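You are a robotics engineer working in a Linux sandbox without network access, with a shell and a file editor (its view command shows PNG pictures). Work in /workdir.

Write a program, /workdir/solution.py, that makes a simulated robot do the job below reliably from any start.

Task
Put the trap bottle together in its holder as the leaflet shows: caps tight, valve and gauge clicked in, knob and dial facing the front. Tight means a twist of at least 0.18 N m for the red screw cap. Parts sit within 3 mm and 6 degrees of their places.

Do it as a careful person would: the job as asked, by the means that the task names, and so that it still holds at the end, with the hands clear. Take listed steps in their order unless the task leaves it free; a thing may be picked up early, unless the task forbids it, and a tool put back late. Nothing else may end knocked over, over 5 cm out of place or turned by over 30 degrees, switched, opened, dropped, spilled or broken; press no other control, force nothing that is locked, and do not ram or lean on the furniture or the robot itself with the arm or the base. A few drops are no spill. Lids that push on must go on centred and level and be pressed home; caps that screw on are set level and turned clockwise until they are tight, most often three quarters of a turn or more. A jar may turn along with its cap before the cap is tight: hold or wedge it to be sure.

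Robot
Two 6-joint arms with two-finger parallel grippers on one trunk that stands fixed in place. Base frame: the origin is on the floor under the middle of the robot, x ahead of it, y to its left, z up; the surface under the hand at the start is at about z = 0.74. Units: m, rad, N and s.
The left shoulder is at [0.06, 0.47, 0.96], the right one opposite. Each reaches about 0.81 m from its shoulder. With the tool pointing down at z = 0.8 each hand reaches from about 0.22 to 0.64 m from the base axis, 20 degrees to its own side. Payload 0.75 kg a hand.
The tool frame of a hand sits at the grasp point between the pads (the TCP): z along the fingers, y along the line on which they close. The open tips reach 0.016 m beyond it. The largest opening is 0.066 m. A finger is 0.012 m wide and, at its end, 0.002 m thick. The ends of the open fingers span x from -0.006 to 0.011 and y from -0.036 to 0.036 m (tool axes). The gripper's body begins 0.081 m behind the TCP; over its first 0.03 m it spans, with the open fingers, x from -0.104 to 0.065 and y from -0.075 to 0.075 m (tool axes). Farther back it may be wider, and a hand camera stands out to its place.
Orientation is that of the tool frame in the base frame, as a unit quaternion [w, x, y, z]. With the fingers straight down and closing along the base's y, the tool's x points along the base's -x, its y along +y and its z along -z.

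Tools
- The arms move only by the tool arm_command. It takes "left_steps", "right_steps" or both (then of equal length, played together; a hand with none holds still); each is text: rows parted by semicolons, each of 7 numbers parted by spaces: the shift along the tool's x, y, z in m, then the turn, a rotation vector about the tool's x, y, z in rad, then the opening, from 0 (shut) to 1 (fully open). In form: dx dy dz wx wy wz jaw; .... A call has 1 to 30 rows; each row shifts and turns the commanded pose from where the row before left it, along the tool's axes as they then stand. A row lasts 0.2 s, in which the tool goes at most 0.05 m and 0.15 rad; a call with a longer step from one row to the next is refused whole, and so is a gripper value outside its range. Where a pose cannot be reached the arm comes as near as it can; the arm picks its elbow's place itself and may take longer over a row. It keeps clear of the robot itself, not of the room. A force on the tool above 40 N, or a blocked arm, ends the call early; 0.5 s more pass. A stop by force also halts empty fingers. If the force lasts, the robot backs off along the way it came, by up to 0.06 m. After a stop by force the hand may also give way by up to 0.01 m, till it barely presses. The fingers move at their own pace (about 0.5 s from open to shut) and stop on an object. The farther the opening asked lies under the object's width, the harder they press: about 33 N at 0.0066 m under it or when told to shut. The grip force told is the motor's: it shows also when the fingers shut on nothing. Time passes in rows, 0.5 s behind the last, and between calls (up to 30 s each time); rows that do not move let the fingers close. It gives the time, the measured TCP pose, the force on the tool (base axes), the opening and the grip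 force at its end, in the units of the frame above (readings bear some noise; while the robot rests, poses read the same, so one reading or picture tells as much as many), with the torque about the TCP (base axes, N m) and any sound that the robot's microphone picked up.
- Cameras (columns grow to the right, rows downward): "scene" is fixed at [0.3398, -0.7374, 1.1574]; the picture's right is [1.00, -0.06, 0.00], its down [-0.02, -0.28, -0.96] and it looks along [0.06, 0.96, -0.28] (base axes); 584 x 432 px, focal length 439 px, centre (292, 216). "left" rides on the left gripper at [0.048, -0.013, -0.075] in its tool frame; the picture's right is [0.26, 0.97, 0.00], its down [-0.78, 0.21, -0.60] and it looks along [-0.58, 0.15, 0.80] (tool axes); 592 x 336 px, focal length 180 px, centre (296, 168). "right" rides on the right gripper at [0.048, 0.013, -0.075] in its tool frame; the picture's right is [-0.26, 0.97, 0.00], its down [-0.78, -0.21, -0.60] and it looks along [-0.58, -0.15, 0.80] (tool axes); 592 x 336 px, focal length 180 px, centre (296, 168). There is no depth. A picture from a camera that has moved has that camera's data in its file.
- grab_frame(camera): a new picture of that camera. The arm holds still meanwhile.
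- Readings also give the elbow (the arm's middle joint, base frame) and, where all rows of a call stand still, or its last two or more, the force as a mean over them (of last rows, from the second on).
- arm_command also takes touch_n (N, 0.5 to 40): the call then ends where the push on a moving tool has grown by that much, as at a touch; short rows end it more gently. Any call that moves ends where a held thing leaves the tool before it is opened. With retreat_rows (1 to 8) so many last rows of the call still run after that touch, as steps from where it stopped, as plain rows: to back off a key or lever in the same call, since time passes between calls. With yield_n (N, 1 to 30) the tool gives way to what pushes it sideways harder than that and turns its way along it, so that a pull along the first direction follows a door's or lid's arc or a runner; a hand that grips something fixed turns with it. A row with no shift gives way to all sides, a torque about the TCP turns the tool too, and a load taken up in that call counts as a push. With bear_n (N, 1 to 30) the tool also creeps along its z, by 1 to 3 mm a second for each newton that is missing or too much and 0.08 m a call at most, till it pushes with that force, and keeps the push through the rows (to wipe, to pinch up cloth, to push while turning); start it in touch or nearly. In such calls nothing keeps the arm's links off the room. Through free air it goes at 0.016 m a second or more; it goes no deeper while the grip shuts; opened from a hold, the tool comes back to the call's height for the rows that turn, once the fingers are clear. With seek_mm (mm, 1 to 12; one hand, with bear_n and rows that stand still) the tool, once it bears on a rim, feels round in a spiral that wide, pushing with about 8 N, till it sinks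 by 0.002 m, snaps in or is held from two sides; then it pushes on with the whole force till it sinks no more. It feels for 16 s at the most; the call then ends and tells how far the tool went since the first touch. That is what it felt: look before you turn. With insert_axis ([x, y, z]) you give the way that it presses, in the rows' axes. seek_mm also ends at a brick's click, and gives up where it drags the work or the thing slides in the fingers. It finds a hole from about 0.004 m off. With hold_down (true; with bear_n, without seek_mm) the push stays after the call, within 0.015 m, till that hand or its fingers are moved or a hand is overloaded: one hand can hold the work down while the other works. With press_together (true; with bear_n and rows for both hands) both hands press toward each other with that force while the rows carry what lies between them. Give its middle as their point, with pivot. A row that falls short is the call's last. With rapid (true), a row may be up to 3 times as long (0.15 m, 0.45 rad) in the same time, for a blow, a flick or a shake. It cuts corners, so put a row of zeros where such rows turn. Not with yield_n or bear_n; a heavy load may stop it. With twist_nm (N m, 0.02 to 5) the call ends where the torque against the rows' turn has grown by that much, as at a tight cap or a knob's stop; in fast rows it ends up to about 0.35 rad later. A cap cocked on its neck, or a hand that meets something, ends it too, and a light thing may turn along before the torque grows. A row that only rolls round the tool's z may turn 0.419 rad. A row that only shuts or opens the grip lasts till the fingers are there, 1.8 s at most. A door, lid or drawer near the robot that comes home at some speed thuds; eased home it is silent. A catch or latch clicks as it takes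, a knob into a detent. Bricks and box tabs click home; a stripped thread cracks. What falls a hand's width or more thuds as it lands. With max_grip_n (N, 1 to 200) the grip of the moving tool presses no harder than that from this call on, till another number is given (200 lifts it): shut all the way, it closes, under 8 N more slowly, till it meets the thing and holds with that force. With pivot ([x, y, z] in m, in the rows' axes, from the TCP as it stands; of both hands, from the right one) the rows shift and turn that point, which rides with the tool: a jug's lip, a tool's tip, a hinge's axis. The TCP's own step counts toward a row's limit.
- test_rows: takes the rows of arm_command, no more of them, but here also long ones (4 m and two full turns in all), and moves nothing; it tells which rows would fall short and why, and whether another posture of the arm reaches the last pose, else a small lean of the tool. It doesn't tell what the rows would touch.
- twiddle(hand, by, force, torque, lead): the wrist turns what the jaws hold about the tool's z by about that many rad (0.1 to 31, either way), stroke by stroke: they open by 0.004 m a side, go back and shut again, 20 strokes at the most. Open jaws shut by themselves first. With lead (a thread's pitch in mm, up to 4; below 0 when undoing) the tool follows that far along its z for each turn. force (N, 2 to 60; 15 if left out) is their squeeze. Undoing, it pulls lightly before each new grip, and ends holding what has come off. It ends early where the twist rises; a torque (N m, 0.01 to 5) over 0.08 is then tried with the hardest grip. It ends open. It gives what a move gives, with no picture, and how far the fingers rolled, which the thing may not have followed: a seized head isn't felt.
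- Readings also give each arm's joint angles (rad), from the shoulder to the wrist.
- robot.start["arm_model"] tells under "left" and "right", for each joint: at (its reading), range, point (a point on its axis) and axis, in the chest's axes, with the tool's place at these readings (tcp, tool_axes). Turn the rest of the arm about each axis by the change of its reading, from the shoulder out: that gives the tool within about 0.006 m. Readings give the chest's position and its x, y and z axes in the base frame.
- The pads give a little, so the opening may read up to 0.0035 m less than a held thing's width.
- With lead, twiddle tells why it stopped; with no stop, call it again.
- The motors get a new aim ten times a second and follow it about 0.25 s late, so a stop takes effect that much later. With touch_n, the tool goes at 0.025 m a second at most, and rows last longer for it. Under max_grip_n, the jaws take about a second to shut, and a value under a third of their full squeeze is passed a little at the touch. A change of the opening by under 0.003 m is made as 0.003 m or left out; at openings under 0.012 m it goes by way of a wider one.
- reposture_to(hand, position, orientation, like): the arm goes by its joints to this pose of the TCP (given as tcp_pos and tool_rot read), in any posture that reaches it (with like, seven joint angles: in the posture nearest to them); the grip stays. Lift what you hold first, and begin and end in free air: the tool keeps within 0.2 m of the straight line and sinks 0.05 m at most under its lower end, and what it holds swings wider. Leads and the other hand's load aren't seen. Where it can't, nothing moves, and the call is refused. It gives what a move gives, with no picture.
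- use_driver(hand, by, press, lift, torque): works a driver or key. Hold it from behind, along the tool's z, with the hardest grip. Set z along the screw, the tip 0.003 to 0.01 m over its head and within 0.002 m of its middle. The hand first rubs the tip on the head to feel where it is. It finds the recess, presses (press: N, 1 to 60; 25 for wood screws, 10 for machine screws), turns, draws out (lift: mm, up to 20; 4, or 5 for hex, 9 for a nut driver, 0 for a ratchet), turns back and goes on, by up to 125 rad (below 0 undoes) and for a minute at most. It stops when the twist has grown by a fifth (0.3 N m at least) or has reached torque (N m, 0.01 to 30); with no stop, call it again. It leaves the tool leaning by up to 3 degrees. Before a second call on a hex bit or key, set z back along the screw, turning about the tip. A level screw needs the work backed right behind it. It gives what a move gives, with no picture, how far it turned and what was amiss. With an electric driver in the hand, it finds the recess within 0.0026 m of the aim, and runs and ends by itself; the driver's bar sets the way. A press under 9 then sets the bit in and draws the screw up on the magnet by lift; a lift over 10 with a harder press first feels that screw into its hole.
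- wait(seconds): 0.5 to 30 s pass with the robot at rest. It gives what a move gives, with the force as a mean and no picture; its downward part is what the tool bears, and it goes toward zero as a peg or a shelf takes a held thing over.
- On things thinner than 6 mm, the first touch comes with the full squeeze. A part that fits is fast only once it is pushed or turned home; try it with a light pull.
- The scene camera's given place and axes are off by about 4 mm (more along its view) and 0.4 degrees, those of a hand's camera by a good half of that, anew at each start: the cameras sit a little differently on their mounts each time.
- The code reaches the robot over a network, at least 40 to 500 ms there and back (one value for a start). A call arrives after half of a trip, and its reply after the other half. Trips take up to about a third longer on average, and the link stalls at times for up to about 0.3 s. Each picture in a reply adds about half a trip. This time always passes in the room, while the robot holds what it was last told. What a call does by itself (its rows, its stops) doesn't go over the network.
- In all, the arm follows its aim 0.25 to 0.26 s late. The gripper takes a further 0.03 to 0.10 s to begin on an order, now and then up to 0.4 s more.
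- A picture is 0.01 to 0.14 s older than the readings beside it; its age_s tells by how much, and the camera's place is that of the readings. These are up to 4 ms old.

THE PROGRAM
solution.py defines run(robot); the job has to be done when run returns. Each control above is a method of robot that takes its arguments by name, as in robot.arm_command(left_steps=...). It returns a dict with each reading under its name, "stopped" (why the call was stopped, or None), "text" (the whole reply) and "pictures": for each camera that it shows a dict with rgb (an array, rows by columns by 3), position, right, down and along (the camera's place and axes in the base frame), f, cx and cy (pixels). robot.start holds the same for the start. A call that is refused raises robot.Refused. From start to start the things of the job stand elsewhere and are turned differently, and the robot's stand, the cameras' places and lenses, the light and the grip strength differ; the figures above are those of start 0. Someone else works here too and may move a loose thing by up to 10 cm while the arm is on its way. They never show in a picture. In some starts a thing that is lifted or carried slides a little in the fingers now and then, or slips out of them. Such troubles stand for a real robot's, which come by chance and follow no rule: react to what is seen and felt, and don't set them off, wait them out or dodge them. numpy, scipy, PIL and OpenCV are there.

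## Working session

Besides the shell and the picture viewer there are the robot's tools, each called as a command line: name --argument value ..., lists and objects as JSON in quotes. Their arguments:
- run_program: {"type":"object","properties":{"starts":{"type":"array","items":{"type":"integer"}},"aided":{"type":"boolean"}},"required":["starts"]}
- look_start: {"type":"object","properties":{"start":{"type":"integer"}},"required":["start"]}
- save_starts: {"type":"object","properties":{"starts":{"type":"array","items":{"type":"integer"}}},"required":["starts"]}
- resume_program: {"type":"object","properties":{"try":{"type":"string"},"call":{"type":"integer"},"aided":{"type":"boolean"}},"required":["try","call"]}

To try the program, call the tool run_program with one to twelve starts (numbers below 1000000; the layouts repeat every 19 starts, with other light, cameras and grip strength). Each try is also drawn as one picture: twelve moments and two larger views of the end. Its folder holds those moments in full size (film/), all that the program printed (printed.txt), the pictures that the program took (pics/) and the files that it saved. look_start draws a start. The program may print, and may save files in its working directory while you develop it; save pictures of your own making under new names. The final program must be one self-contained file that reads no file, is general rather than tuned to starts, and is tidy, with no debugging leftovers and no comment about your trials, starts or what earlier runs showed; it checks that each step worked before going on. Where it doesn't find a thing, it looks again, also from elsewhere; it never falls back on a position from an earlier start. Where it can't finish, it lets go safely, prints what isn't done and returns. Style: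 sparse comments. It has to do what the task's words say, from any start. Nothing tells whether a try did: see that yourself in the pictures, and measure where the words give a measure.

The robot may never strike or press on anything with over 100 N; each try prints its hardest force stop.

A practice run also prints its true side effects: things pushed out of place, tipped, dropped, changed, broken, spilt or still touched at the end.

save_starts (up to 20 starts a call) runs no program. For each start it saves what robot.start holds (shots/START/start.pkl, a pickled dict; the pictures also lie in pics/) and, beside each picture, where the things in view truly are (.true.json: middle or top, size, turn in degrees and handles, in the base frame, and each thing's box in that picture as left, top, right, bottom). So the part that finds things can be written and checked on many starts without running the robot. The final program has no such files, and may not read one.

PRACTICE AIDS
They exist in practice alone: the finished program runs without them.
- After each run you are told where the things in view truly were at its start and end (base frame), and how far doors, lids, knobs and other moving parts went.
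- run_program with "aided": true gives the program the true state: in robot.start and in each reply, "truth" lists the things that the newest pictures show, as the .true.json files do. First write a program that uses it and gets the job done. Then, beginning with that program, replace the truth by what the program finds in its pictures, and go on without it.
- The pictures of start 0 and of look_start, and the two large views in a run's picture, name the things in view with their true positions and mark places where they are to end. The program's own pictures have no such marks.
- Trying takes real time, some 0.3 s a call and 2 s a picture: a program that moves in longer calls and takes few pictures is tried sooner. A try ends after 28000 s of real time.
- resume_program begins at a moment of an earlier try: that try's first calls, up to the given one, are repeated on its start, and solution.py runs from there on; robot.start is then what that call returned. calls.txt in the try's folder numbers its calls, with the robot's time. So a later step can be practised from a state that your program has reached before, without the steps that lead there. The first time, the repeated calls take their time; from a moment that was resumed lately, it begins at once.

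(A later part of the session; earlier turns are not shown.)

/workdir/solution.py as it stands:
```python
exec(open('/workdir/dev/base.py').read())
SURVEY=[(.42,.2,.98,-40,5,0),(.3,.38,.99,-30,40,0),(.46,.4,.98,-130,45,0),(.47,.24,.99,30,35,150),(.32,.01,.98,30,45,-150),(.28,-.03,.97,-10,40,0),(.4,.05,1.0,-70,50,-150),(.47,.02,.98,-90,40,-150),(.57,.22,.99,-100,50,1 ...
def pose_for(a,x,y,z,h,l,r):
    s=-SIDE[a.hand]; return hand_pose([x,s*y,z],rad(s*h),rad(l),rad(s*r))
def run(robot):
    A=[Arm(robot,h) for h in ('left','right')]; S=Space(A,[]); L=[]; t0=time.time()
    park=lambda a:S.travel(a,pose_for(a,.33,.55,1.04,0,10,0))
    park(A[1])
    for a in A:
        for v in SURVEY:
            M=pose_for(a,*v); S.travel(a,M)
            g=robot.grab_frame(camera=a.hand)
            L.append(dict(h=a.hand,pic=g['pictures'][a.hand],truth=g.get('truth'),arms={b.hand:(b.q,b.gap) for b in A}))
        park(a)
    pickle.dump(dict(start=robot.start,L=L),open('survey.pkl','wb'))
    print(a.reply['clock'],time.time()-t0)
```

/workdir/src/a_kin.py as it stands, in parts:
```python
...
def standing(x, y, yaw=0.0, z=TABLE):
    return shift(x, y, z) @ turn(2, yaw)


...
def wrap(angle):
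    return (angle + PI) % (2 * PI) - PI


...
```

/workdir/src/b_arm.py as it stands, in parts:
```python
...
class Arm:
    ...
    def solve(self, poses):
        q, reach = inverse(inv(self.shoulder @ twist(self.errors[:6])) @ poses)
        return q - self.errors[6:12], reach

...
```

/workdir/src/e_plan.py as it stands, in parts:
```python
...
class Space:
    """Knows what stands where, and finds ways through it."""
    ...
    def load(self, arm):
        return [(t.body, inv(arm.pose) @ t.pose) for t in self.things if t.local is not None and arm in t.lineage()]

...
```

```bash
cd /workdir && for r in 010 012 015 016 017 018 019 020 021; do echo "=== $r"; cut -c1-220 runs/${r}_start5/solution.py; done
```

```text
=== 010
exec(open('/workdir/dev/ex2.py').read())
def run(robot):
    A=arms(robot); A['left'].reposture(hand_pose([.33,.42,1.08],0,0)); a=A['right']
    B=standing(.4846,-.2134,rad(-92))
    G=hand_pose([0,0,.1145],rad(90),0)
    W=B@G; B2=standing(.47,-.18,rad(180)); P=B2@G; print(a.margin(W),a.margin(raised(W,.09)),a.margin(raised(P,.05)))
    a.reposture(raised(W,.09)); rep(a,raised(W,.09),'repo')
    a.grip(.045); go(a,raised(W,.05),'pre'); snap(a)
    go(a,W,'at',.04); snap(a)
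    a.grip(0); rep(a,W,'grip'); snap(a); bottle_truth(robot)
    go(a,raised(W,.02),'lift',.04); snap(a); bottle_truth(robot); print(a.sag*1e3)
    carry(a,raised(P,.02)); rep(a,raised(P,.02),'over'); bottle_truth(robot)
    go(a,raised(P,-.002),'down',.03,False,free=False); bottle_truth(robot)
    a.grip(.045); rep(a,P,'open'); go(a,raised(P,.06),'up',settle=False); B=bottle_truth(robot)
    G=hand_pose([0,0,.1145],rad(-90),rad(40))
    W=B@G; P=SEAT@G; print(a.margin(W),a.margin(raised(P,.05)))
    a.reposture(raised(W,.07)); rep(a,raised(W,.07),'repo')
    go(a,raised(W,.05),'pre'); snap(a)
    go(a,W,'at',.04); snap(a)
    a.grip(0); rep(a,W,'grip'); snap(a); bottle_truth(robot)
    go(a,raised(W,.02),'lift',.04,False); go(a,raised(W,.05),'lift',.04); snap(a); bottle_truth(robot); print(a.sag*1e3)
    carry(a,raised(P,.045)); rep(a,raised(P,.045),'over'); print(a.settle(raised(P,.036),point=inv(G)[:3,3])); rep(a,raised(P,.036),'over'); snap(a); bottle_truth(robot)
    stage(A,'over')
    for z in (.024,.012,.002,-.003):
        a.line(raised(P,z),.03,free=False); rep(a,raised(P,z),'down %g'%z)
    bottle_truth(robot); snap(a)
    a.grip(.045); rep(a,P,'open'); a.line(raised(P,.07)); snap(a); bottle_truth(robot)
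    stage(A,'seated')
=== 012
exec(open('/workdir/dev/ex2.py').read())
def run(robot):
    A,_=restore(robot,'/workdir/runs/010_start5/stage_seated.pkl'); a=A['left']; b=A['right']
    SEAT=standing(.4822,.0408,rad(180.5),.746); ST=standing(.5766,.089,rad(-167.6))
    V=hand_pose([.43,-.05,.96],rad(50),rad(45)); b.line(raised(b.pose,.04)); b.reposture(V); b.grip(.066); snap(b)
    for name,y,yn,lift in (('long',-.026,-.0375,.135),('short',.026,.0375,.05)):
        T0=ST@shift(0,y,.1306); T1=SEAT@shift(0,yn,.140)
        h0=np.arctan2(T0[1,3]-.47,T0[0,3]-.06); h1=np.arctan2(T1[1,3]-.47,T1[0,3]-.06)
        W=hand_pose(T0[:3,3]+[0,0,.025],h0,rad(38)); P=hand_pose(T1[:3,3]+[0,0,.025],h1,rad(38))
        print(name,a.margin(W),a.margin(raised(W,lift)),a.margin(raised(P,lift)),a.margin(P))
        a.reposture(raised(W,.07)); a.grip(.03); go(a,raised(W,.045),'pre'); snap(a)
        go(a,W,'at',.04); snap(a); a.grip(0); rep(a,W,'grip'); snap(a); show(robot,name)
        go(a,raised(W,.02),'lift',.03,False); show(robot,name); go(a,raised(W,lift),'lift',.06,False); snap(a); show(robot,name)
        carry(a,raised(P,lift)); a.settle(raised(P,lift-.008),point=(inv(P)@T1@shift(z=-lift+.02))[:3,3]); rep(a,raised(P,lift-.008),'over'); snap(a); snap(b); show(robot,name)
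        go(a,raised(P,.015),'down',.04); snap(a); snap(b); show(robot,name)
        go(a,raised(P,-.002),'down',.02,False,free=False); snap(a); snap(b); show(robot,name)
        a.grip(.03); rep(a,P,'open'); go(a,raised(P,.05),'up',settle=False); snap(a); snap(b); show(robot,name,'bottle')
    stage(A,'tubes')
=== 015
exec(open('/workdir/dev/ex2.py').read())
def run(robot):
    A,_=restore(robot,'/workdir/runs/014_start5/stage_tubes.pkl'); a=A['left']; b=A['right']
    lean=rad(30); G=lambda p,h: hand_pose(p,h,lean)@shift(z=-.007)
    c=np.array([.452,.202,.752]); W=G(c,rad(-35)); n=np.array([.4808,.0782,.886]); h=rad(-43)
    print(a.margin(W),[a.margin(G(n,h+rad(d))).round(1) for d in range(-60,61,15)])
    a.reposture(raised(W,.1)); a.grip(.05); go(a,raised(W,.04),'pre'); snap(a); go(a,W,'at',.04); snap(a); a.grip(0); rep(a,W,'grip'); snap(a); cap_truth(robot,c)
    go(a,raised(W,.2),'lift',settle=False); snap(a); cap_truth(robot,c)
    P=G(n,h); carry(a,raised(P,.062)); go(a,raised(P,.056),'over'); snap(a); snap(b); cap_truth(robot,n); show(robot,'dip')
    stage(A,'over')
    for z in (.044,.034,.024,.014,.008,.004,0,-.004):
        go(a,raised(P,z),'down %g'%z,.03,False,free=False); cap_truth(robot,n)
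        if z in (.034,.014,-.004): snap(a); snap(b)
    show(robot,'dip','bottle')
    stage(A,'on')
=== 016
exec(open('/workdir/dev/ex2.py').read())
def run(robot):
    A,_=restore(robot,'/workdir/runs/015_start5/stage_on.pkl'); a=A['left']; b=A['right']
    lean=rad(30); G=lambda p,h: hand_pose(p,h,lean)@shift(z=-.007)
    n=np.array([.4825,.0775,.8945]); h0=-43; h=h0
    for s in range(6):
        while h>h0-44:
            h2=h-15; a.follow([raised(G(n,rad(x)),-.0015) for x in np.linspace(h,h2,4)[1:]],.06,free=False); h=h2
            rep(a,G(n,rad(h)),'turn %d'%h); t=cap_truth(robot,n)
            if abs(a.torque[2])>.3: break
        snap(a)
        if abs(a.torque[2])>.3: break
        a.grip(.046); a.follow([G(n,rad(x)) for x in np.linspace(h,h0+45,12)]); h=h0+45
        n[2]=t['foot_top_z'][0]+.0115; a.settle(G(n,rad(h))); a.grip(0); rep(a,G(n,rad(h)),'grip'); cap_truth(robot,n)
    a.grip(.046); go(a,raised(a.pose,.05),'up',settle=False); snap(a); snap(b); cap_truth(robot,n); show(robot,'dip','bottle')
    stage(A,'cap1')
=== 017
exec(open('/workdir/dev/ex2.py').read())
def run(robot):
    A,_=restore(robot,'/workdir/runs/016_start5/stage_cap1.pkl'); a=A['left']; b=A['right']
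    lean=rad(30); G=lambda p,h: hand_pose(p,h,lean)@shift(z=-.007)
    n=np.array([.484,.0775,.8895]); h0=-43; h=h0+45; a.line(raised(G(n,rad(h)),.05)); a.line(G(n,rad(h)),.05)
    for s in range(7):
        a.settle(G(n,rad(h))); a.grip(0); step=15
        while h>h0-44:
            h2=h-step; a.follow([raised(G(n,rad(x)),-.001) for x in np.linspace(h,h2,4)[1:]],.08,free=False); h=h2
            rep(a,G(n,rad(h)),'turn %d'%h); t=cap_truth(robot,n)
            if abs(a.torque[2])>.16: step=4
            if abs(a.torque[2])>.9: break
        if abs(a.torque[2])>.9: break
        a.grip(.046); a.follow([G(n,rad(x)) for x in np.linspace(h,h0+45,12)],.2); h=h0+45
        n[2]=t['foot_top_z'][0]+.0115
    a.grip(.046); go(a,raised(a.pose,.05),'up',settle=False); snap(a); snap(b); cap_truth(robot,n); show(robot,'dip','bottle')
    stage(A,'cap1')
=== 018
exec(open('/workdir/dev/ex2.py').read())
def run(robot):
    A=arms(robot); a=A['left']; b=A['right']
    V=view(b,[.36,-.10,1.10],[.36,.14,1.13],[0,0,1.]); print(b.margin(V),b.solve(V))
    b.reposture(V); robot.wait(seconds=.5); b.read(robot.wait(seconds=.5)); snap(b,'bg'); a.grip(.04)
    for lean,hd,p in ((90,0,[.45,.14,1.13]),(90,-35,[.43,.08,1.13]),(45,0,[.42,.14,1.08])):
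        for k,roll in enumerate(range(-150,151,25)):
            M=hand_pose(p,rad(hd),rad(lean),rad(roll))
            if a.margin(M)<0: continue
            a.reposture(M); a.read(robot.wait(seconds=.5)); snap(b); LOG[-1]['other']=a.pose; LOG[-1]['ogap']=a.gap
    pickle.dump(LOG,open('log.pkl','wb')); print(len(LOG))
=== 019
exec(open('/workdir/dev/ex2.py').read())
def run(robot):
    A,_=restore(robot,'/workdir/runs/017_start5/stage_cap1.pkl'); a=A['right']; b=A['left']
    B=standing(.4815,.0381,rad(176),.746); V0=standing(.299,-.0261,rad(-175.1),.766); V1=raised(B,.116)
    G=hand_pose([0,0,.041],rad(-90),rad(35))@shift(z=-.004); W=V0@G; P=V1@G
    Vw=hand_pose([.40,.13,.93],rad(-35),rad(50))
    print(a.margin(W),a.margin(raised(W,.06)),a.margin(P),a.margin(raised(P,.06)),b.margin(Vw))
    b.line(raised(b.pose,.05)); b.reposture(hand_pose([.38,.25,1.0],rad(-35),rad(35)))
    a.line(raised(a.pose,.03)); a.reposture(raised(W,.1)); a.grip(.042); go(a,raised(W,.04),'pre'); snap(a)
    go(a,W,'at',.04); snap(a); a.grip(0); rep(a,W,'grip'); show(robot,'vent')
    go(a,raised(W,.03),'lift',.03,False); snap(a); show(robot,'vent','block'); go(a,raised(W,.19),'lift',.1,False); snap(a)
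    carry(a,raised(P,.07)); b.reposture(Vw); b.grip(.066); snap(b); go(a,raised(P,.024),'over',.05); snap(a); snap(b); show(robot,'vent','bottle')
    stage(A,'over')
    for z in (.014,.008,.004,0,-.004):
        go(a,raised(P,z),'down %g'%z,.03,False,free=False); show(robot,'vent')
    snap(a); snap(b)
    stage(A,'on')
=== 020
exec(open('/workdir/dev/ex2.py').read())
def run(robot):
    A=arms(robot); a=A['left']; A['right'].reposture(hand_pose([.33,-.35,1.05],0,0))
    p=np.array([.4817-.0609*.7071,.040-.0609*.7071,.74+.032]); W=hand_pose(p,rad(-45),rad(10)); print(a.margin(W))
    a.reposture(raised(W,.08)); a.grip(.03); go(a,raised(W,.04),'pre'); go(a,W,'at',.04); a.grip(0); rep(a,W,'grip')
    q0=a.q.copy(); J=jacobian(q0); K=np.array([100,265,227,100,100,25]); SENT.clear()
    dirs=[np.r_[W[:3,i],0,0,0] for i in range(3)]+[np.r_[0,0,0,W[:3,2]*.03],np.r_[0,0,0,W[:3,0]*.02]]
    for d in dirs:
        for F in (6,12,18,0,-6,-12,-18,0):
            dq=J.T@(d*F)/K
            a.send((q0+a.sag+dq+PLAY*np.clip(dq/.003,-1,1))[None].repeat(3,0)); rep(a,W,'F %d'%F)
    pickle.dump(SENT,open('sentK.pkl','wb'))
    a.grip(.03); go(a,raised(W,.06),'up'); a.grip(0)
    T=hand_pose([.42,.12,.74+.016],rad(-45),rad(5)); go(a,raised(T,.08),'over'); go(a,raised(T,.03),'over')
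    for k in range(2):
        print('stop',a.line(raised(T,-.03),.03,free=False,touch_n=6)); rep(a,T,'touch'); print(a.reply['text'][:300])
        q=a.q.copy(); s=a.sag.copy(); a.send(a.aim[None].repeat(3,0)); rep(a,T,'still')
        a.line(raised(T,.03),.05,free=False); rep(a,raised(T,.03),'up'); a.line(raised(T,.06),.05,free=False); rep(a,raised(T,.06),'up');a.line(raised(T,.03),.05,free=False); rep(a,raised(T,.03),'down')
        a.reposture(raised(T,.03)); rep(a,raised(T,.03),'repo')
=== 021
exec(open('/workdir/dev/ex2.py').read())
def run(robot):
    A,_=restore(robot,'/workdir/runs/019_start5/stage_on.pkl'); a=A['right']; b=A['left']
    P=a.pose; pt=apply(inv(P),P[:3,3]-[0,0,.045])
    for F in (5,10,14,18,22,26):
        a.press(P,F,pt); rep(a,P,'push %d'%F); show(robot,'vent')
    snap(a); snap(b); a.press(P,0,pt); rep(a,P,'relax'); a.grip(.034); go(a,raised(a.pose,.04),'up',settle=False); snap(a); snap(b)
    t=[t for t in show(robot,'vent','bottle') if 'vent' in t['name']][0]; y=rad(t['yaw']-90)
    stage(A,'valve')
    V1=standing(t['centre'][0]-.008*np.cos(y),t['centre'][1]-.008*np.sin(y),y,t['foot_top_z'][1]); V0=standing(.302,-.061,rad(-175.1),.766)@shift(y=.030)
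    G=hand_pose([0,0,.032],rad(-90),rad(50))@shift(z=-.002); W=V0@G; P=V1@G
    print(a.margin(W),a.margin(raised(W,.06)),a.margin(P),a.margin(raised(P,.03)))
    a.line(a.pose@shift(z=-.08)); a.reposture(raised(W,.1)); a.grip(.042); go(a,raised(W,.05),'pre'); snap(a)
    go(a,W,'at',.04); snap(a); a.grip(0); rep(a,W,'grip'); show(robot,'gauge')
    go(a,raised(W,.03),'lift',.03,False); snap(a); show(robot,'gauge','block'); go(a,raised(W,.19),'lift',.1,False); snap(a)
    carry(a,raised(P,.035)); go(a,raised(P,.018),'over',.05); snap(a); snap(b); show(robot,'gauge','vent')
    stage(A,'over')
    for z in (.010,.006,.002):
        go(a,raised(P,z),'down %g'%z,.03,False,free=False); show(robot,'gauge')
    snap(a); snap(b); pt=apply(inv(P),V1[:3,3])
    for F in (5,10,14,18,22,26):
        a.press(P,F,pt); rep(a,P,'push %d'%F); show(robot,'gauge')
    snap(a); snap(b); a.press(P,0,pt); rep(a,P,'relax'); a.grip(.034); go(a,a.pose@shift(z=-.06),'up',settle=False); snap(a); snap(b); show(robot,'gauge','vent','bottle')
```

```bash
cd /workdir && for r in 010 015 ; do echo "=== $r"; cut -c1-170 runs/${r}_start5/printed.txt | head -50; done; for r in 017 ; do echo "=== $r"; cut -c1-170 runs/${r}_start5/printed.txt | tail -42; done
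```

```text
=== 010
1.0 1.0 1.0
3s repo err [-1.  -3.   4.8] [ 0.2 -0.3 -0.4] F [-3.7 -3.1 -1.8] T [-1.  5. -4.] gap 66.0 0.0 
5s pre err [ 1.  -0.8  0.4] [ 0.2 -0.1  0.2] F [-0.6 -0.2  1.5] T [-3.  4. -3.] gap 44.9 0.1 
9s    settled 0.8 in 4.1s err [0.3 0.7 0.3] [ 0.1  0.  -0. ] F [ 4.3  2.2 -0.5] T [2. 0. 1.] gap 44.9 0.1 
11s at err [-1.4 -1.3 -1.7] [-0.2 -0.1  0. ] F [-0.2 -0.2  1.5] T [0. 7. 3.] gap 44.9 0.1 
12s    settled 0.6 in 0.9s err [ 0.2  0.5 -0.3] [-0.1  0.4 -0.1] F [-3.8 -2.6  1. ] T [-5.  1. -7.] gap 44.9 0.0 
13s grip err [ 1.3  0.2 -0.6] [-0.   0.2 -0. ] F [-2.4 -1.7  0.7] T [6. 2. 4.] gap 26.9 31.4 
      bottle [0.485, -0.226, 0.81] -2.0 0 [0.74, 0.88]
15s lift err [-2.  -1.8 -7.7] [-0.6  0.7 -0. ] F [ 1.   0.7 -6.4] T [8. 0. 7.] gap 26.9 31.1 
16s    settled 0.4 in 1.5s err [-0.1  0.1  0.7] [ 0.  -0.1  0.1] F [-4.2 -3.  -5.1] T [ 7. -1. -5.] gap 26.9 31.3 
      bottle [0.484, -0.227, 0.831] -2.0 0 [0.761, 0.902]
[  1.9 -30.6 -18.6  -0.9   2.3  -0.5]
21s over err [0.9 1.3 2.1] [ 0.3 -0.2  0.1] F [-3.7 -2.8 -5. ] T [-7.  1.  2.] gap 26.9 31.1 
      bottle [0.458, -0.177, 0.833] -90.0 0 [0.762, 0.903]
23s down err [0.6 0.6 1.3] [ 0.1 -0.2  0.2] F [ 0.7 -0.7  0.9] T [-2. 20. -1.] gap 26.9 30.5 
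      bottle [0.458, -0.178, 0.81] -90.0 0 [0.74, 0.88]
24s open err [ 1.   1.  -0.8] [ 0.2 -0.3  0.2] F [1.5 0.8 0.2] T [-4.  1. -1.] gap 44.5 0.0 
26s up err [2.3 2.4 9.4] [ 0.8 -0.9  0.1] F [-1.2 -0.4 -1.5] T [-5. -4.  2.] gap 44.5 0.1 
      bottle [0.458, -0.178, 0.81] -90.0 0 [0.74, 0.88]
1.0 0.6007652853489102
30s repo err [-0.   1.4 -1.9] [-0.5  0.   0.1] F [4.1 2.2 0.1] T [-8.  2.  4.] gap 44.5 0.2 
30s pre err [ 0.6 -0.3  0.3] [-0.4 -0.6  0. ] F [1.9 0.5 1.3] T [-4.  5.  3.] gap 44.5 0.1 
30s    settled 0.7 in 0.0s err [ 0.6 -0.3  0.3] [-0.4 -0.6  0. ] F [1.9 0.5 1.3] T [-4.  5.  3.] gap 44.5 0.1 
32s at err [ 1.2 -1.1  0.8] [-0.1  0.2 -0.3] F [-0.3 -0.3  1.9] T [0. 0. 2.] gap 44.5 0.0 
33s    settled 0.6 in 0.8s err [ 0.3 -0.5  0.1] [ 0.4 -0.2  0. ] F [ 3.5  0.7 -0.4] T [-2. -4. -3.] gap 44.5 0.1 
34s grip err [-0.6 -0.2  0. ] [ 0.3 -0.1  0.1] F [ 1.8  0.2 -0.1] T [18. -9.  7.] gap 26.9 31.1 
      bottle [0.459, -0.178, 0.81] -90.0 0 [0.74, 0.88]
36s lift err [-2.8 -1.6 -6.4] [-0.5  0.3  0.3] F [ 0.5  0.2 -7.5] T [ 4. -6. -5.] gap 26.9 31.3 
38s lift err [-1.4 -0.5 -1.9] [-0.3  0.5  0.1] F [ 0.4  0.1 -8. ] T [  2. -10.  -2.] gap 26.9 30.9 
38s    settled 0.7 in 0.8s err [ 0.7 -0.  -0.5] [-0.1  0.1 -0.2] F [ 1.2  0.1 -6.6] T [-5. -1.  4.] gap 26.9 31.0 
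      bottle [0.46, -0.178, 0.86] -90.0 0 [0.789, 0.93]
[  0.6 -26.8 -17.8  12.6   1.8  -0.5]
42s over err [-5.4  1.5 -6.3] [-0.8  0.9  0.6] F [-6.9 -6.4 -4.7] T [ 3. -5. -1.] gap 26.9 31.6 
0.0006277196090268888
44s over err [ 0.7 -0.1  1. ] [0.1 0.2 0.1] F [ 2.1  1.6 -5.9] T [-3. -1.  2.] gap 26.9 31.0 
      bottle [0.471, 0.04, 0.85] -89.0 0 [0.78, 0.92]
== stage over clock 44.0
46s down 0.024 err [ 0.7  0.2 -1.4] [ 0.  0. -0.] F [ 0.4 -0.4 -2. ] T [-7. -1.  2.] gap 26.9 31.1 
47s down 0.012 err [ 0.2 -0.  -1.6] [0.  0.1 0.1] F [ 0.8  0.9 -3. ] T [-7.  3.  2.] gap 26.9 31.3 
48s down 0.002 err [0.4 0.7 1.4] [ 0.3 -0.   0.1] F [ 0.5 -0.4 -0.3] T [-25.  16.   5.] gap 26.9 30.5 
49s down -0.003 err [0.7 0.8 6.1] [ 0.6  0.1 -0.1] F [ 0.2 -2.8  6.6] T [-27.  37.  10.] gap 26.9 30.4 
      bottle [0.469, 0.041, 0.816] -90.0 0 [0.746, 0.886]
51s open err [0.5 0.9 3.4] [ 0.7  0.2 -0. ] F [-0.6 -0.3  0.2] T [ 1.  0. -3.] gap 44.5 0.0 
      bottle [0.469, 0.041, 0.816] -89.0 0 [0.746, 0.886]
== stage seated clock 52.5
=== 015
-0.8083413964690377 [np.float64(1.0), np.float64(1.0), np.float64(1.0), np.float64(1.0), np.float64(1.0), np.float64(1.0), np.float64(1.0), np.float64(1.0), np.float64(1.
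145s pre err [-0.4 -2.1  2.5] [-0.3 -0.4 -0.1] F [ 0.5 -0.4  1.8] T [5. 5. 2.] gap 50.7 0.0 
146s    settled 0.5 in 0.8s err [0.2 0.4 0. ] [ 0.2  0.2 -0. ] F [-3.6  1.7  0.9] T [-3. -5.  3.] gap 50.7 0.0 
148s at err [ 2.1 -0.6  1.3] [-0.1  0.  -0. ] F [-3.   1.1  2.2] T [1. 8. 2.] gap 50.7 0.1 
154s    settled 0.3 in 5.8s err [ 0.3 -0.2 -0.1] [-0.3 -0.   0.2] F [ 1.3 -0.2  3.2] T [14.  3.  6.] gap 50.7 0.1 
155s grip err [ 1.1  1.5 -0.2] [-0.2 -0.   0.4] F [0.5 0.3 4.7] T [-14. -13.   4.] gap 32.6 31.4 
       cap [0.452, 0.202, 0.75] 38.0 tilt 0 [0.74, 0.759]
158s lift err [0.9 2.5 3.6] [ 0.2 -0.7  0.5] F [-0.5  0.7 -3.1] T [ 1. -4.  0.] gap 32.6 31.1 
       cap [0.453, 0.205, 0.954] 38.0 tilt 1 [0.944, 0.963]
161s over err [ 0.7 -0.3 -0.7] [-0. -0. -0.] F [ 0.4 -1.4  1.7] T [6. 5. 3.] gap 32.3 30.7 
162s    settled 0.8 in 0.8s err [-0.   0.6 -1.1] [0.  0.3 0.2] F [ 3.7 -3.7 -0.1] T [ 0. -2. -7.] gap 32.3 30.8 
       cap [0.481, 0.079, 0.939] 32.0 tilt 0 [0.93, 0.949]
       long dip tube [0.481, 0.078, 0.847] -87.0 tilt 1 [0.768, 0.926]
== stage over clock 161.8
163s down 0.044 err [ 0.5  0.2 -0.5] [ 0.   0.  -0.1] F [0.  0.2 1.5] T [7. 3. 4.] gap 32.3 31.2 
       cap [0.481, 0.078, 0.927] 32.0 tilt 0 [0.918, 0.937]
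164s down 0.034 err [ 0.5  0.5 -0.7] [ 0.3  0.2 -0.2] F [ 1.1 -0.1  1.3] T [ 7.  3. -1.] gap 32.3 31.0 
       cap [0.481, 0.079, 0.917] 32.0 tilt 0 [0.907, 0.927]
166s down 0.024 err [ 0.9  0.1 -0.9] [-0.   0.3  0.4] F [ 0.5 -1.5  1.8] T [ 5. 10. -3.] gap 32.3 31.0 
       cap [0.482, 0.078, 0.907] 33.0 tilt 0 [0.897, 0.916]
167s down 0.014 err [ 0.7  0.3 -0.8] [-0.1  0.2  0.4] F [ 0.7 -0.6  2.1] T [3. 4. 8.] gap 32.3 30.5 
       cap [0.481, 0.078, 0.897] 33.0 tilt 0 [0.887, 0.907]
168s down 0.008 err [0.3 0.7 0.4] [-0.1  0.   0.3] F [0.8 1.2 3.6] T [13. 32. -1.] gap 32.3 30.9 
       cap [0.481, 0.078, 0.892] 33.0 tilt 0 [0.883, 0.902]
169s down 0.004 err [ 1.4 -0.2  4.3] [-0.4 -0.3  0.4] F [-1.4  1.1  7.5] T [19. 26. -3.] gap 32.3 31.4 
       cap [0.482, 0.078, 0.892] 33.0 tilt 0 [0.883, 0.902]
170s down 0 err [ 2.6 -1.1  8.4] [-0.6 -0.6  0.3] F [-2.7  4.  10.3] T [16. 28.  2.] gap 32.3 31.6 
       cap [0.483, 0.077, 0.892] 32.0 tilt 0 [0.883, 0.902]
172s down -0.004 err [ 3.2 -1.6 12.4] [-0.8 -0.8  0.3] F [-5.6  6.2 15.4] T [ 9. 28.  1.] gap 32.3 30.9 
       cap [0.484, 0.076, 0.893] 32.0 tilt 0 [0.883, 0.902]
       three-neck bottle [0.47, 0.039, 0.816] -89.0 tilt 0 [0.746, 0.887]
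       long dip tube [0.483, 0.076, 0.847] -88.0 tilt 0 [0.768, 0.927]
== stage on clock 171.8
=== 017
       cap [0.483, 0.077, 0.884] -167.0 tilt 0 [0.874, 0.893]
433s turn -21 err [ 0.4 -1.1  0. ] [-0.6  0.1  0.5] F [ 3.6 -5.3  0. ] T [14.  3. 39.] gap 33.3 31.3 
       cap [0.483, 0.076, 0.884] -167.0 tilt 0 [0.874, 0.893]
435s turn -25 err [ 0.  -1.2 -0. ] [-0.4  0.1  0.6] F [ 4.  -5.4 -0.5] T [22.  3. 28.] gap 33.0 31.0 
       cap [0.483, 0.076, 0.883] -167.0 tilt 0 [0.874, 0.893]
436s turn -29 err [ 0.1 -1.6 -0.3] [-0.3 -0.1  0.8] F [ 3.8 -6.   0.9] T [29. -1. 43.] gap 32.6 31.2 
       cap [0.484, 0.076, 0.883] -167.0 tilt 0 [0.874, 0.893]
437s turn -33 err [-0.2 -1.4 -0.2] [-0.6  0.2  0.8] F [ 3.9 -5.8  0. ] T [26. -2. 65.] gap 32.6 31.4 
       cap [0.484, 0.076, 0.883] -167.0 tilt 0 [0.874, 0.893]
438s turn -37 err [-0.4 -1.1 -0.2] [-0.9  0.4  1.5] F [ 5.3 -6.8 -0.1] T [21. -4. 86.] gap 32.6 31.0 
       cap [0.484, 0.076, 0.883] -167.0 tilt 0 [0.874, 0.893]
440s turn -41 err [-0.3 -1.1  0. ] [-0.7  0.5  1.1] F [ 4.5 -4.8  0.4] T [ 3. 10. 55.] gap 33.0 30.8 
       cap [0.484, 0.076, 0.883] -167.0 tilt 0 [0.874, 0.893]
441s turn -45 err [ 0.2 -1.5  0.2] [-0.4  0.5  0.9] F [-5.3  3.7  0.5] T [  1. -10.  48.] gap 33.3 30.9 
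       cap [0.484, 0.076, 0.883] -168.0 tilt 0 [0.874, 0.893]
443s turn -49 err [ 0.3 -1.7  0.2] [-0.6  0.4  0.5] F [-4.3  2.   3.5] T [-8.  4. 35.] gap 33.3 30.9 
       cap [0.484, 0.076, 0.883] -168.0 tilt 0 [0.874, 0.893]
444s turn -53 err [-0.3 -1.1  0.4] [-0.3  0.1  0.1] F [-5.1  4.2  1.8] T [  3. -17.  23.] gap 33.0 31.3 
       cap [0.484, 0.076, 0.883] -168.0 tilt 0 [0.874, 0.893]
445s turn -57 err [-0.  -1.4  0.5] [-0.2  0.   0.2] F [-4.1  2.7  0.5] T [ 1. -4. 20.] gap 32.6 31.0 
       cap [0.484, 0.075, 0.883] -168.0 tilt 0 [0.874, 0.893]
446s turn -61 err [-0.  -1.3  0.5] [-0.2  0.3  0.5] F [-4.6  1.8  0.2] T [  9. -15.  47.] gap 32.6 31.2 
       cap [0.484, 0.076, 0.883] -168.0 tilt 0 [0.874, 0.893]
447s turn -65 err [-0.2 -0.9  0.6] [-0.7  0.4  0.9] F [-5.9  1.2  0.8] T [  5. -14.  71.] gap 32.6 30.6 
       cap [0.484, 0.075, 0.883] -168.0 tilt 0 [0.874, 0.893]
448s turn -69 err [ 0.3 -1.7  0.8] [-0.6  0.6  1.2] F [-5.8  3.3 -0.2] T [  0. -19.  82.] gap 32.6 31.3 
       cap [0.484, 0.075, 0.883] -168.0 tilt 0 [0.874, 0.893]
449s turn -73 err [ 0.2 -1.4  0.8] [-0.6  0.4  1. ] F [-5.1  1.9  0.1] T [-1. -7. 59.] gap 33.0 30.9 
       cap [0.484, 0.075, 0.883] -168.0 tilt 0 [0.874, 0.893]
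450s turn -77 err [ 0.3 -1.6  0.8] [-0.4  0.3  0.7] F [-5.1  2.   1. ] T [ 0. -2. 47.] gap 33.3 31.2 
       cap [0.484, 0.075, 0.883] -168.0 tilt 0 [0.874, 0.893]
452s turn -81 err [-0.  -0.7  0.6] [-0.4 -0.1  0.5] F [-4.7  1.8  1.1] T [-2.  0. 37.] gap 33.3 31.1 
       cap [0.484, 0.075, 0.883] -168.0 tilt 0 [0.874, 0.893]
453s turn -85 err [ 0.4 -0.1  0.8] [-0.4  0.1  0.5] F [-5.3  2.3  0.1] T [-5.  2. 31.] gap 33.0 31.3 
       cap [0.484, 0.075, 0.883] -168.0 tilt 0 [0.874, 0.893]
454s turn -89 err [0.4 0.2 0.9] [-0.2 -0.2  0.3] F [-5.3  1.5  0.1] T [ 1. -7. 30.] gap 32.6 31.2 
       cap [0.484, 0.075, 0.883] -168.0 tilt 0 [0.874, 0.893]
463s up err [-0.1 -1.4  0.9] [-0.3  0.2  0.2] F [ 0.1  0.1 -2.5] T [-2. -4.  2.] gap 45.6 0.1 
       cap [0.484, 0.075, 0.883] -168.0 tilt 0 [0.874, 0.893]
       three-neck bottle [0.468, 0.039, 0.816] -94.0 tilt 0 [0.746, 0.886]
       long dip tube [0.484, 0.075, 0.847] -94.0 tilt 0 [0.768, 0.926]
== stage cap1 clock 462.6
```

```bash
cd /workdir && for r in 019 021 ; do echo "=== $r"; cut -c1-170 runs/${r}_start5/printed.txt; done; tail -5 runs/021_start5/calls.txt | cut -c1-250
```

```text
=== 019
0.6909827753446187 1.0 0.5427725999172942 -0.0311322484639516 -0.31253992208441794
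472s pre err [ 0.2 -1.   0.7] [-0.1 -0.2 -0.2] F [0.9 0.  1.1] T [-2.  2.  5.] gap 41.8 0.0 
475s    settled 0.6 in 3.1s err [ 0.2 -0.2  1.1] [-0.  -0.1 -0.1] F [ 2.   3.5 -2.4] T [-2.  5.  2.] gap 41.8 0.1 
477s at err [-0.4 -0.7 -1. ] [ 0.4 -0.4 -0. ] F [0.8 0.  1.3] T [-3.  5.  3.] gap 41.8 0.2 
483s    settled 0.8 in 6.3s err [ 0.8  0.1 -0.2] [-0.  -0.1 -0.3] F [-0.4 -0.2 -1.7] T [0. 1. 6.] gap 41.8 0.1 
484s grip err [1.2 0.8 0.9] [-0.1 -0.1 -0.3] F [ 0.  -0.4 -0.6] T [0. 0. 1.] gap 23.1 31.2 
       vent valve [0.293, -0.026, 0.784] -85.0 tilt 2 [0.749, 0.818]
486s lift err [1.1 0.9 1.1] [-0.3 -0.2  0.1] F [-0.3  0.6 -2.9] T [ 0.  2. -5.] gap 23.1 31.0 
       vent valve [0.293, -0.026, 0.814] -85.0 tilt 2 [0.78, 0.848]
       fitting block [0.302, -0.061, 0.753] -85.0 tilt 0 [0.74, 0.766]
489s lift err [-0.8 -0.3  3.6] [ 0.5 -0.  -0. ] F [ 0.8 -0.1 -2.3] T [ 6. -5.  0.] gap 22.8 30.5 
497s over err [ 1.2 -0.   1.8] [-0.2  0.  -0.2] F [ 6.3  6.7 -0.4] T [-9. -1. -4.] gap 22.8 31.2 
503s    settled 1.0 in 6.4s err [ 0.5  0.4 -1.7] [-0.   0.1 -0.1] F [ 7.6  7.  -1.2] T [-7.  4.  1.] gap 22.8 31.2 
       three-neck bottle [0.468, 0.039, 0.816] -94.0 tilt 0 [0.746, 0.886]
       vent valve [0.475, 0.039, 0.901] -96.0 tilt 1 [0.868, 0.935]
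== stage over clock 503.3
505s down 0.014 err [0.5 0.5 1.8] [ 0.2 -0.  -0.1] F [6.6 5.6 0.2] T [-8.  1. -2.] gap 22.8 31.4 
       vent valve [0.475, 0.039, 0.894] -96.0 tilt 1 [0.861, 0.928]
506s down 0.008 err [0.9 1.4 2.3] [ 0.6 -0.  -0.3] F [-1.5 -1.3  3.3] T [4. 2. 2.] gap 22.8 31.3 
       vent valve [0.475, 0.04, 0.889] -96.0 tilt 1 [0.855, 0.923]
507s down 0.004 err [1.  1.6 2.4] [ 0.5 -0.2 -0.4] F [2.9 1.6 8.7] T [-17.  13.   0.] gap 22.8 31.4 
       vent valve [0.475, 0.04, 0.885] -97.0 tilt 1 [0.851, 0.919]
508s down 0 err [1.1 1.7 6.3] [ 0.7 -0.2 -0.3] F [-3.7 -2.7  5.3] T [-3.  2. -5.] gap 22.8 31.1 
       vent valve [0.475, 0.04, 0.885] -96.0 tilt 1 [0.851, 0.919]
509s down -0.004 err [1.2 2.4 9.6] [ 1.  -0.3 -0.5] F [-1.2 -2.1  8.1] T [-11.  15.   2.] gap 22.8 31.2 
       vent valve [0.475, 0.041, 0.885] -97.0 tilt 1 [0.851, 0.918]
== stage on clock 509.2
=== 021
511s push 5 err [-0.2  0.5  0.5] [0.1 0.1 0.1] F [-3.4 -3.3  4.9] T [  9. -12.  -6.] gap 22.8 30.4 
       vent valve [0.475, 0.041, 0.885] -95.0 tilt 3 [0.85, 0.919]
512s push 10 err [-0.3  0.3 -0.1] [ 0.4  0.2 -0.1] F [-1.4 -0.7  8.6] T [16. -8. -8.] gap 22.8 31.4 
       vent valve [0.475, 0.041, 0.884] -95.0 tilt 2 [0.85, 0.919]
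513s push 14 err [-0.5  0.1 -0.6] [ 0.5  0.  -0.1] F [ 4.4  4.4 14.3] T [ 2. -3.  0.] gap 22.8 31.1 
       vent valve [0.475, 0.04, 0.884] -95.0 tilt 2 [0.85, 0.918]
514s push 18 err [-1.2 -1.1 -5.3] [-0.   0.3  0.1] F [ 1.   0.4 15.5] T [17. -4. -6.] gap 22.8 30.9  heard: snap
       vent valve [0.474, 0.04, 0.88] -95.0 tilt 0 [0.846, 0.913]
516s push 22 err [-1.1 -1.1 -5.6] [ 0.   0.3 -0.1] F [-1.9 -2.3 23.2] T [ 2. -1. -2.] gap 22.4 31.3 
       vent valve [0.474, 0.04, 0.879] -95.0 tilt 0 [0.846, 0.913]
517s push 26 err [-1.3 -1.1 -6.2] [ 0.1  0.4 -0.2] F [-3.5 -3.6 23.1] T [20.  4. -8.] gap 22.4 31.3 
       vent valve [0.474, 0.04, 0.879] -95.0 tilt 0 [0.846, 0.913]
519s relax err [-1.4 -0.9 -6.1] [ 0.   0.3 -0.1] F [-4.8 -4.  -2. ] T [19.  8.  1.] gap 22.4 30.9 
521s up err [ 1.1 -0.3  0.5] [ 0.1 -0.3 -0.4] F [ 0.5  0.7 -1.8] T [ 4. -2.  3.] gap 33.7 0.2 
       three-neck bottle [0.469, 0.04, 0.816] -93.0 tilt 0 [0.746, 0.886]
       vent valve [0.474, 0.04, 0.88] -95.0 tilt 0 [0.846, 0.913]
== stage valve clock 521.0
1.0 1.0 1.0 1.0
527s pre err [ 0.3 -1.7  0.4] [-0.2 -0.4 -0.2] F [1.1 0.5 2.1] T [4. 6. 7.] gap 41.5 0.2 
529s    settled 0.7 in 1.5s err [-0.4 -0.4 -0.8] [0.  0.1 0.1] F [0.2 1.  0.9] T [-3.  2. -7.] gap 41.5 0.0 
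531s at err [1.4 1.1 1. ] [ 0.2 -0.2 -0. ] F [-1.5 -2.3  1.7] T [-10.  -4.  -2.] gap 41.5 0.1 
536s    settled 0.5 in 4.3s err [-0.5 -0.1 -0.3] [-0.   0.   0.1] F [ 1.2  0.1 -0.5] T [-5.  5. -2.] gap 41.5 0.0 
537s grip err [-1.  -0.2 -0.5] [ 0.1 -0.   0.1] F [ 1.2  1.4 -0.2] T [ 4. -6. -4.] gap 21.1 31.2 
       vacuum gauge [0.305, -0.091, 0.789] -85.0 tilt 0 [0.755, 0.823]
539s lift err [1.  0.5 1.7] [-0.1 -0.5  0.2] F [-0.4  0.3 -3. ] T [ 1. -2. -3.] gap 21.1 31.0 
       vacuum gauge [0.307, -0.09, 0.822] -85.0 tilt 1 [0.787, 0.856]
       fitting block [0.302, -0.061, 0.753] -85.0 tilt 0 [0.74, 0.766]
541s lift err [-2.3 -0.3  1.5] [ 0.4 -0.1  0.4] F [ 0.6 -0.4 -3.3] T [ 5. -7. -3.] gap 21.1 30.6 
546s over err [ 0.9 -1.2 -3.9] [-0.7  0.2 -0.3] F [ 5.3  4.7 -0.9] T [-7.  2. -1.] gap 21.1 31.0 
548s    settled 0.6 in 2.6s err [-0.6  0.  -0.1] [-0.   0.   0.2] F [-0.2  0.3 -3. ] T [-3. -3. -9.] gap 21.1 31.1 
       vent valve [0.474, 0.04, 0.88] -95.0 tilt 0 [0.846, 0.913]
       vacuum gauge [0.482, 0.04, 0.955] -95.0 tilt 0 [0.921, 0.989]
== stage over clock 548.1
550s down 0.01 err [-1.2 -0.  -1.1] [0.1 0.3 0.2] F [-0.3 -0.4  2.1] T [-9.  2.  2.] gap 21.1 31.1 
       vacuum gauge [0.482, 0.04, 0.946] -95.0 tilt 0 [0.911, 0.98]
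550s down 0.006 err [-0.2  0.2  2.4] [0.4 0.1 0.2] F [0.2 0.4 3.7] T [-10.  11.   2.] gap 21.1 31.0 
       vacuum gauge [0.483, 0.04, 0.945] -95.0 tilt 0 [0.911, 0.979]
552s down 0.002 err [0.7 0.8 6. ] [ 0.5 -0.2 -0. ] F [-0.5 -0.6  4.8] T [-15.  12.   0.] gap 21.1 31.6 
       vacuum gauge [0.483, 0.04, 0.945] -95.0 tilt 1 [0.911, 0.979]
553s push 5 err [-0.2 -0.7  0.6] [-0.2  0.2  0. ] F [-1.6 -0.9  3.9] T [ 19. -15.   0.] gap 21.1 31.1 
       vacuum gauge [0.483, 0.039, 0.937] -95.0 tilt 0 [0.903, 0.971]
554s push 10 err [0.2 0.  0.3] [ 0.3  0.2 -0. ] F [ 0.8 -1.1 13.6] T [-10.  10.  -2.] gap 21.1 30.8 
       vacuum gauge [0.483, 0.04, 0.937] -95.0 tilt 0 [0.903, 0.971]
556s push 14 err [0.3 0.  0.1] [ 0.5  0.2 -0.2] F [ 2.   0.8 17. ] T [-13.   5.   4.] gap 21.1 31.6 
       vacuum gauge [0.483, 0.04, 0.937] -95.0 tilt 0 [0.903, 0.971]
557s push 18 err [ 0.1 -0.5 -0.7] [0.4 0.1 0.1] F [ 1.1 -0.4 19.2] T [13.  2. -3.] gap 21.1 31.2  heard: snap
       vacuum gauge [0.483, 0.039, 0.936] -95.0 tilt 0 [0.902, 0.97]
558s push 22 err [ 0.1 -0.3 -0.8] [ 0.5  0.2 -0. ] F [-1.4 -2.3 23.3] T [  9. -10.  -3.] gap 21.1 30.8 
       vacuum gauge [0.483, 0.039, 0.936] -95.0 tilt 0 [0.902, 0.97]
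560s push 26 err [ 0.1 -0.3 -0.9] [ 0.5  0.2 -0.1] F [-1.8 -1.7 26.9] T [ 32. -12.  -6.] gap 21.1 30.9 
       vacuum gauge [0.483, 0.04, 0.936] -95.0 tilt 0 [0.902, 0.97]
561s relax err [-0.  -0.3 -0.7] [ 0.3  0.3 -0.1] F [-0.9 -0.7  0.3] T [18. -4. -2.] gap 21.1 31.4 
563s up err [1.1 0.3 1.8] [ 0.4 -0.  -0.1] F [ 5.1  3.7 -0.4] T [-3.  0. -2.] gap 34.0 0.1 
       three-neck bottle [0.469, 0.04, 0.816] -93.0 tilt 0 [0.746, 0.886]
       vent valve [0.475, 0.04, 0.879] -94.0 tilt 0 [0.846, 0.913]
       vacuum gauge [0.483, 0.039, 0.936] -95.0 tilt 0 [0.902, 0.97]
676 562.0 s arm_command
677 563.4 s arm_command
678 563.5 s grab_frame
679 563.6 s grab_frame
680 563.7 s grab_frame
```

View /workdir/runs/021_start5/film.png

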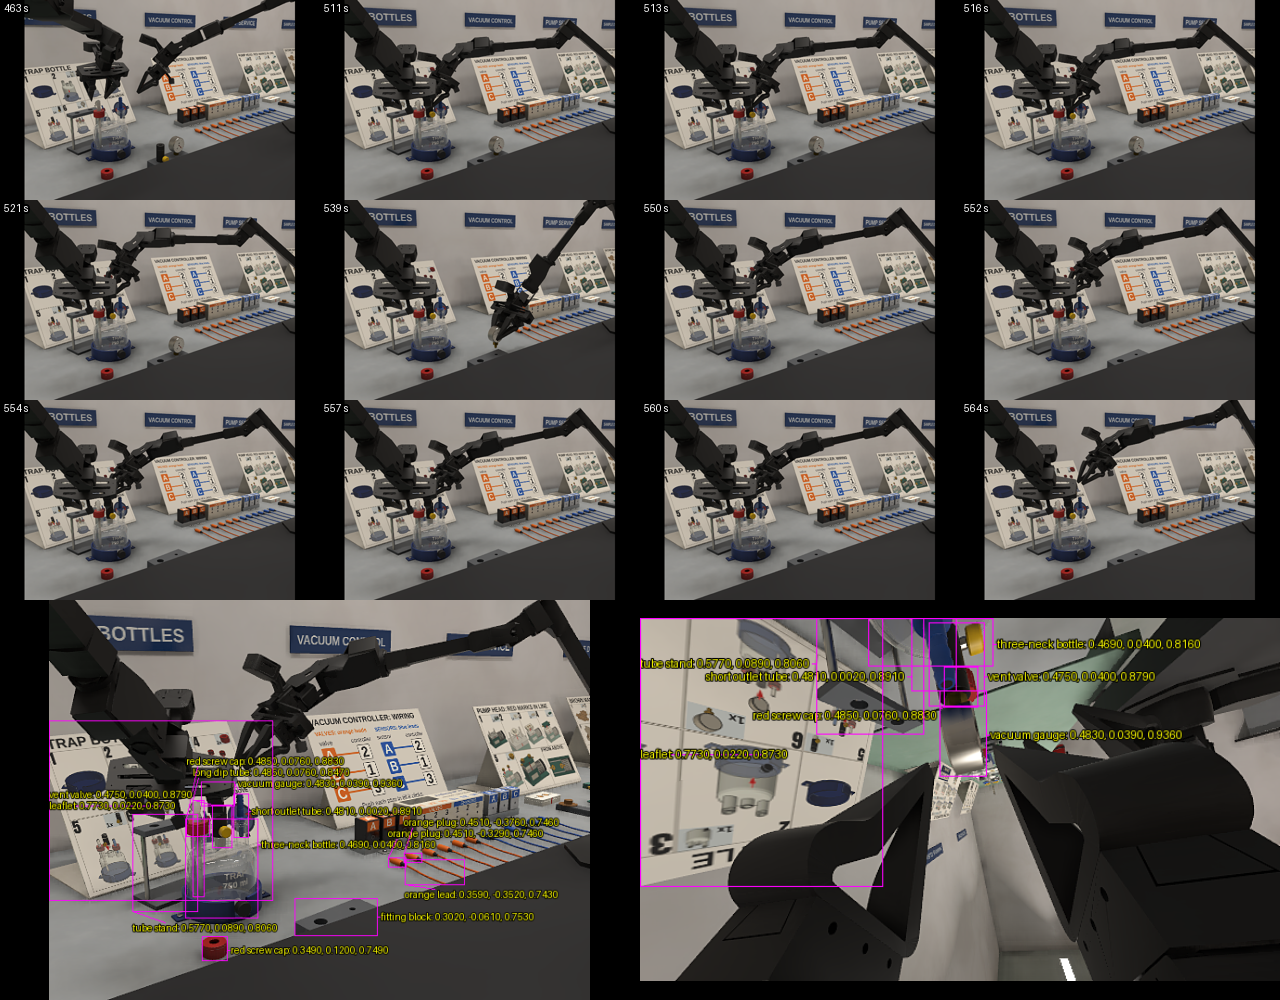

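```bash
cd /workdir && cat > dev/dry.py <<'E'
import sys,json,glob,pickle,time; sys.path.insert(0,'/workdir/dev')
import numpy as np, trap
from trap import *
np.set_printoptions(precision=1,suppress=True,linewidth=170)
def truth_pose(t):
    y=rad(t.get('yaw',90)-90); n=t['name']; c=np.array(t['centre'])
    off={'three-neck bottle':.0135}.get(n,0)
    return standing(c[0]-off*np.cos(y),c[1]-off*np.sin(y),y)
def layout(s):
    T={}
    for f in glob.glob(f'/workdir/shots/{s}/pics/*.true.json'):
        d=json.load(open(f)); d=d if isinstance(d,list) else d.get('things',d)
        for t in d: T[t['name']+str(t['centre'])]=t
    try:
        for e in pickle.load(open(f'/workdir/runs/022_start{s}/survey.pkl','rb'))['L']:
            for t in e['truth']: T[t['name']+str(t['centre'])]=t
    except FileNotFoundError: pass
    g=lambda k:[truth_pose(t) for t in T.values() if k in t['name']]
    h={0:(.482,.09),1:(.482,.09),2:(.532,-.009),4:(.532,.19),10:(.482,-.06)}.get(s,(.482,.04))
    return dict(holder=standing(*h,PI),bottle=g('three-neck'),stand=g('tube stand'),block=g('fitting'),caps=g('screw cap'))
class R:
    class Refused(Exception): pass
    def __init__(s,n): s.start=pickle.load(open(f'/workdir/shots/{n}/start.pkl','rb'))
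def track(self,path,speed=0,free=True,**o): self.q=np.array(path[-1]); self.reply=dict(text='snap'); return 'twist' if 'twist_nm' in o else None
Arm.track=track
def grip(self,o,**k): self.jaw=self.gap=o
Arm.grip=grip; Arm.press=lambda *a,**k:None
Job.confirm=Job.measure=lambda *a,**k:None
def close(self,arm,part,force=0): arm.jaw=0; arm.gap=part.width
Job.close=close
_v=Space.vantage
def vantage(self,arm,points,*a,**k):
    t=time.time(); M=_v(self,arm,points,*a,**k)
    if M is None: LOG.append('NO-VANTAGE')
    else:
        e=(M@arm.eye())[:3,3]; r=e-points.mean(0); o=a[2][0]-points.mean(0)
        LOG.append('w(%.0f,el%.0f,az%.0f,v%.1f,%.1fs)'%(norm(r)*100,np.degrees(np.arcsin(r[2]/norm(r))),np.degrees(wrap(np.arctan2(r[1],r[0])-np.arctan2(o[1],o[0]))),in_sight(points,e,self.obstacles(arm)).mean(),time.time()-t))
    return M
Space.vantage=vantage
LOG=[]
def note(*a):
    if a[0]=='decide': LOG.append(' '.join(map(str,a[2:])))
trap.note=note
_s=Job.stroke_plan
def sp(self,cap):
    arm,row=_s(self,cap); LOG.append('strokes %s %d'%(arm.hand,5*len(row)-5)); return arm,row
Job.stroke_plan=sp
def setup(s):
    L=layout(s); rng=np.random.default_rng(s); job=Job(R(s)); hx,hy=L['holder'][:2,3]
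    job.holder.local=L['holder']; stand,block,c1,c2,b=job.loose
    b.local=L['bottle'][0]; block.local=L['block'][0]
    stand.local=L['stand'][0] if L['stand'] else standing(hx+rng.uniform(-.02,.09),hy+rng.uniform(.17,.25),PI+rng.uniform(-.5,.5))
    caps=L['caps']+[standing(hx-.1,hy+.22)]; caps=sorted(caps[:2],key=lambda M:-M[1,3]); c1.local,c2.local=caps
    job.space.room=room_around(job.holder.pose)
    for a in job.arms: a.q=a.solve(mirrored(a,*PARKED))[0]
    return job
if __name__=='__main__':
  for s in map(int,sys.argv[1:]):
    job=setup(s); print('== layout',s)
    for p in job.parts:
        LOG.clear(); t=time.time()
        try: job.install(p)
        except Failed as e:
            LOG.append('FAILED '+str(e)); p.parent=p.socket; p.local=p.seat
            for a in job.arms: a.q=a.solve(mirrored(a,*PARKED))[0]
        print('  %-10s %.1fs'%(p.name,time.time()-t),' | '.join(LOG),flush=True)
E
timeout 550 python3 dev/dry.py 0 2 4 5
```

```text
== layout 0
  bottle     1.2s right lean 42 goal | right lean 42 goal | w(20,el27,az-91,v0.8,0.7s)
  long tube  0.6s left lean 35 goal | left lean 35 goal | w(20,el32,az112,v1.0,0.4s)
  short tube 0.7s left lean 35 goal | left lean 35 goal | w(20,el28,az103,v0.8,0.6s)
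  left cap   0.8s left lean 30 goal | left lean 30 goal | w(20,el18,az98,v0.9,0.2s) | strokes left 90
  right cap  1.4s left lean 30 goal | left lean 30 goal | w(20,el18,az98,v0.8,0.7s) | strokes left 90
  valve      0.7s left lean 35 goal | left lean 35 goal | w(20,el27,az110,v0.8,0.3s)
  gauge      0.5s left lean 40 goal | left lean 40 goal | w(20,el28,az104,v0.9,0.2s)
== layout 2
  bottle     0.9s right lean 33 goal | right lean 33 goal | w(20,el27,az-91,v0.8,0.5s)
  long tube  0.8s left lean 45 goal | left lean 45 goal | w(20,el32,az99,v1.0,0.5s)
  short tube 0.8s left lean 45 goal | left lean 45 goal | w(20,el28,az83,v0.8,0.6s)
  left cap   1.2s left lean 30 goal | left lean 30 goal | w(20,el28,az97,v0.8,0.6s) | strokes left 90
  right cap  1.1s right lean 30 goal | right lean 30 goal | w(20,el28,az-96,v0.8,0.5s) | strokes right 90
  valve      1.0s right lean 45 goal | right lean 45 goal | w(20,el28,az-92,v0.8,0.5s)
  gauge      0.8s right lean 60 goal | right lean 60 goal | w(20,el28,az-104,v0.9,0.4s)
== layout 4
  bottle     1.4s right lean 42 [500.   0. 740.] | right lean 42 [500. -40. 740.] | left lean 33 goal | left lean 33 goal | w(25,el32,az136,v0.8,0.1s)
  long tube  0.3s left lean 35 goal | left lean 35 goal | w(25,el34,az77,v1.0,0.0s)
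  short tube 0.4s left lean 35 goal | left lean 35 goal | w(20,el28,az103,v0.8,0.2s)
  left cap   0.6s left lean 30 goal | left lean 30 goal | w(25,el28,az110,v0.8,0.0s) | strokes left 90
  right cap  0.9s left lean 30 goal | left lean 30 goal | w(20,el18,az98,v0.8,0.1s) | strokes left 90
  valve      1.0s left lean 35 goal | left lean 35 goal | w(20,el18,az116,v0.9,0.0s)
  gauge      0.3s left lean 40 goal | left lean 40 goal | w(20,el18,az98,v1.0,0.0s)
== layout 5
  bottle     1.8s right lean 15 [ 500. -200.  740.] | right lean 15 [ 500. -200.  740.] | right lean 33 goal | right lean 33 goal | w(20,el27,az-92,v0.8,0.7s)
  long tube  0.8s left lean 35 goal | left lean 35 goal | w(20,el32,az112,v1.0,0.6s)
  short tube 0.8s left lean 35 goal | left lean 35 goal | w(20,el28,az96,v0.8,0.7s)
  left cap   1.0s left lean 30 goal | left lean 30 goal | w(20,el18,az99,v0.9,0.3s) | strokes left 90
  right cap  1.5s left lean 30 goal | left lean 30 goal | w(20,el28,az111,v0.8,1.0s) | strokes right 90
  valve      0.9s left lean 35 goal | left lean 35 goal | w(20,el28,az99,v0.8,0.5s)
  gauge      0.9s right lean 50 goal | right lean 50 goal | w(20,el28,az-104,v0.9,0.6s)
```

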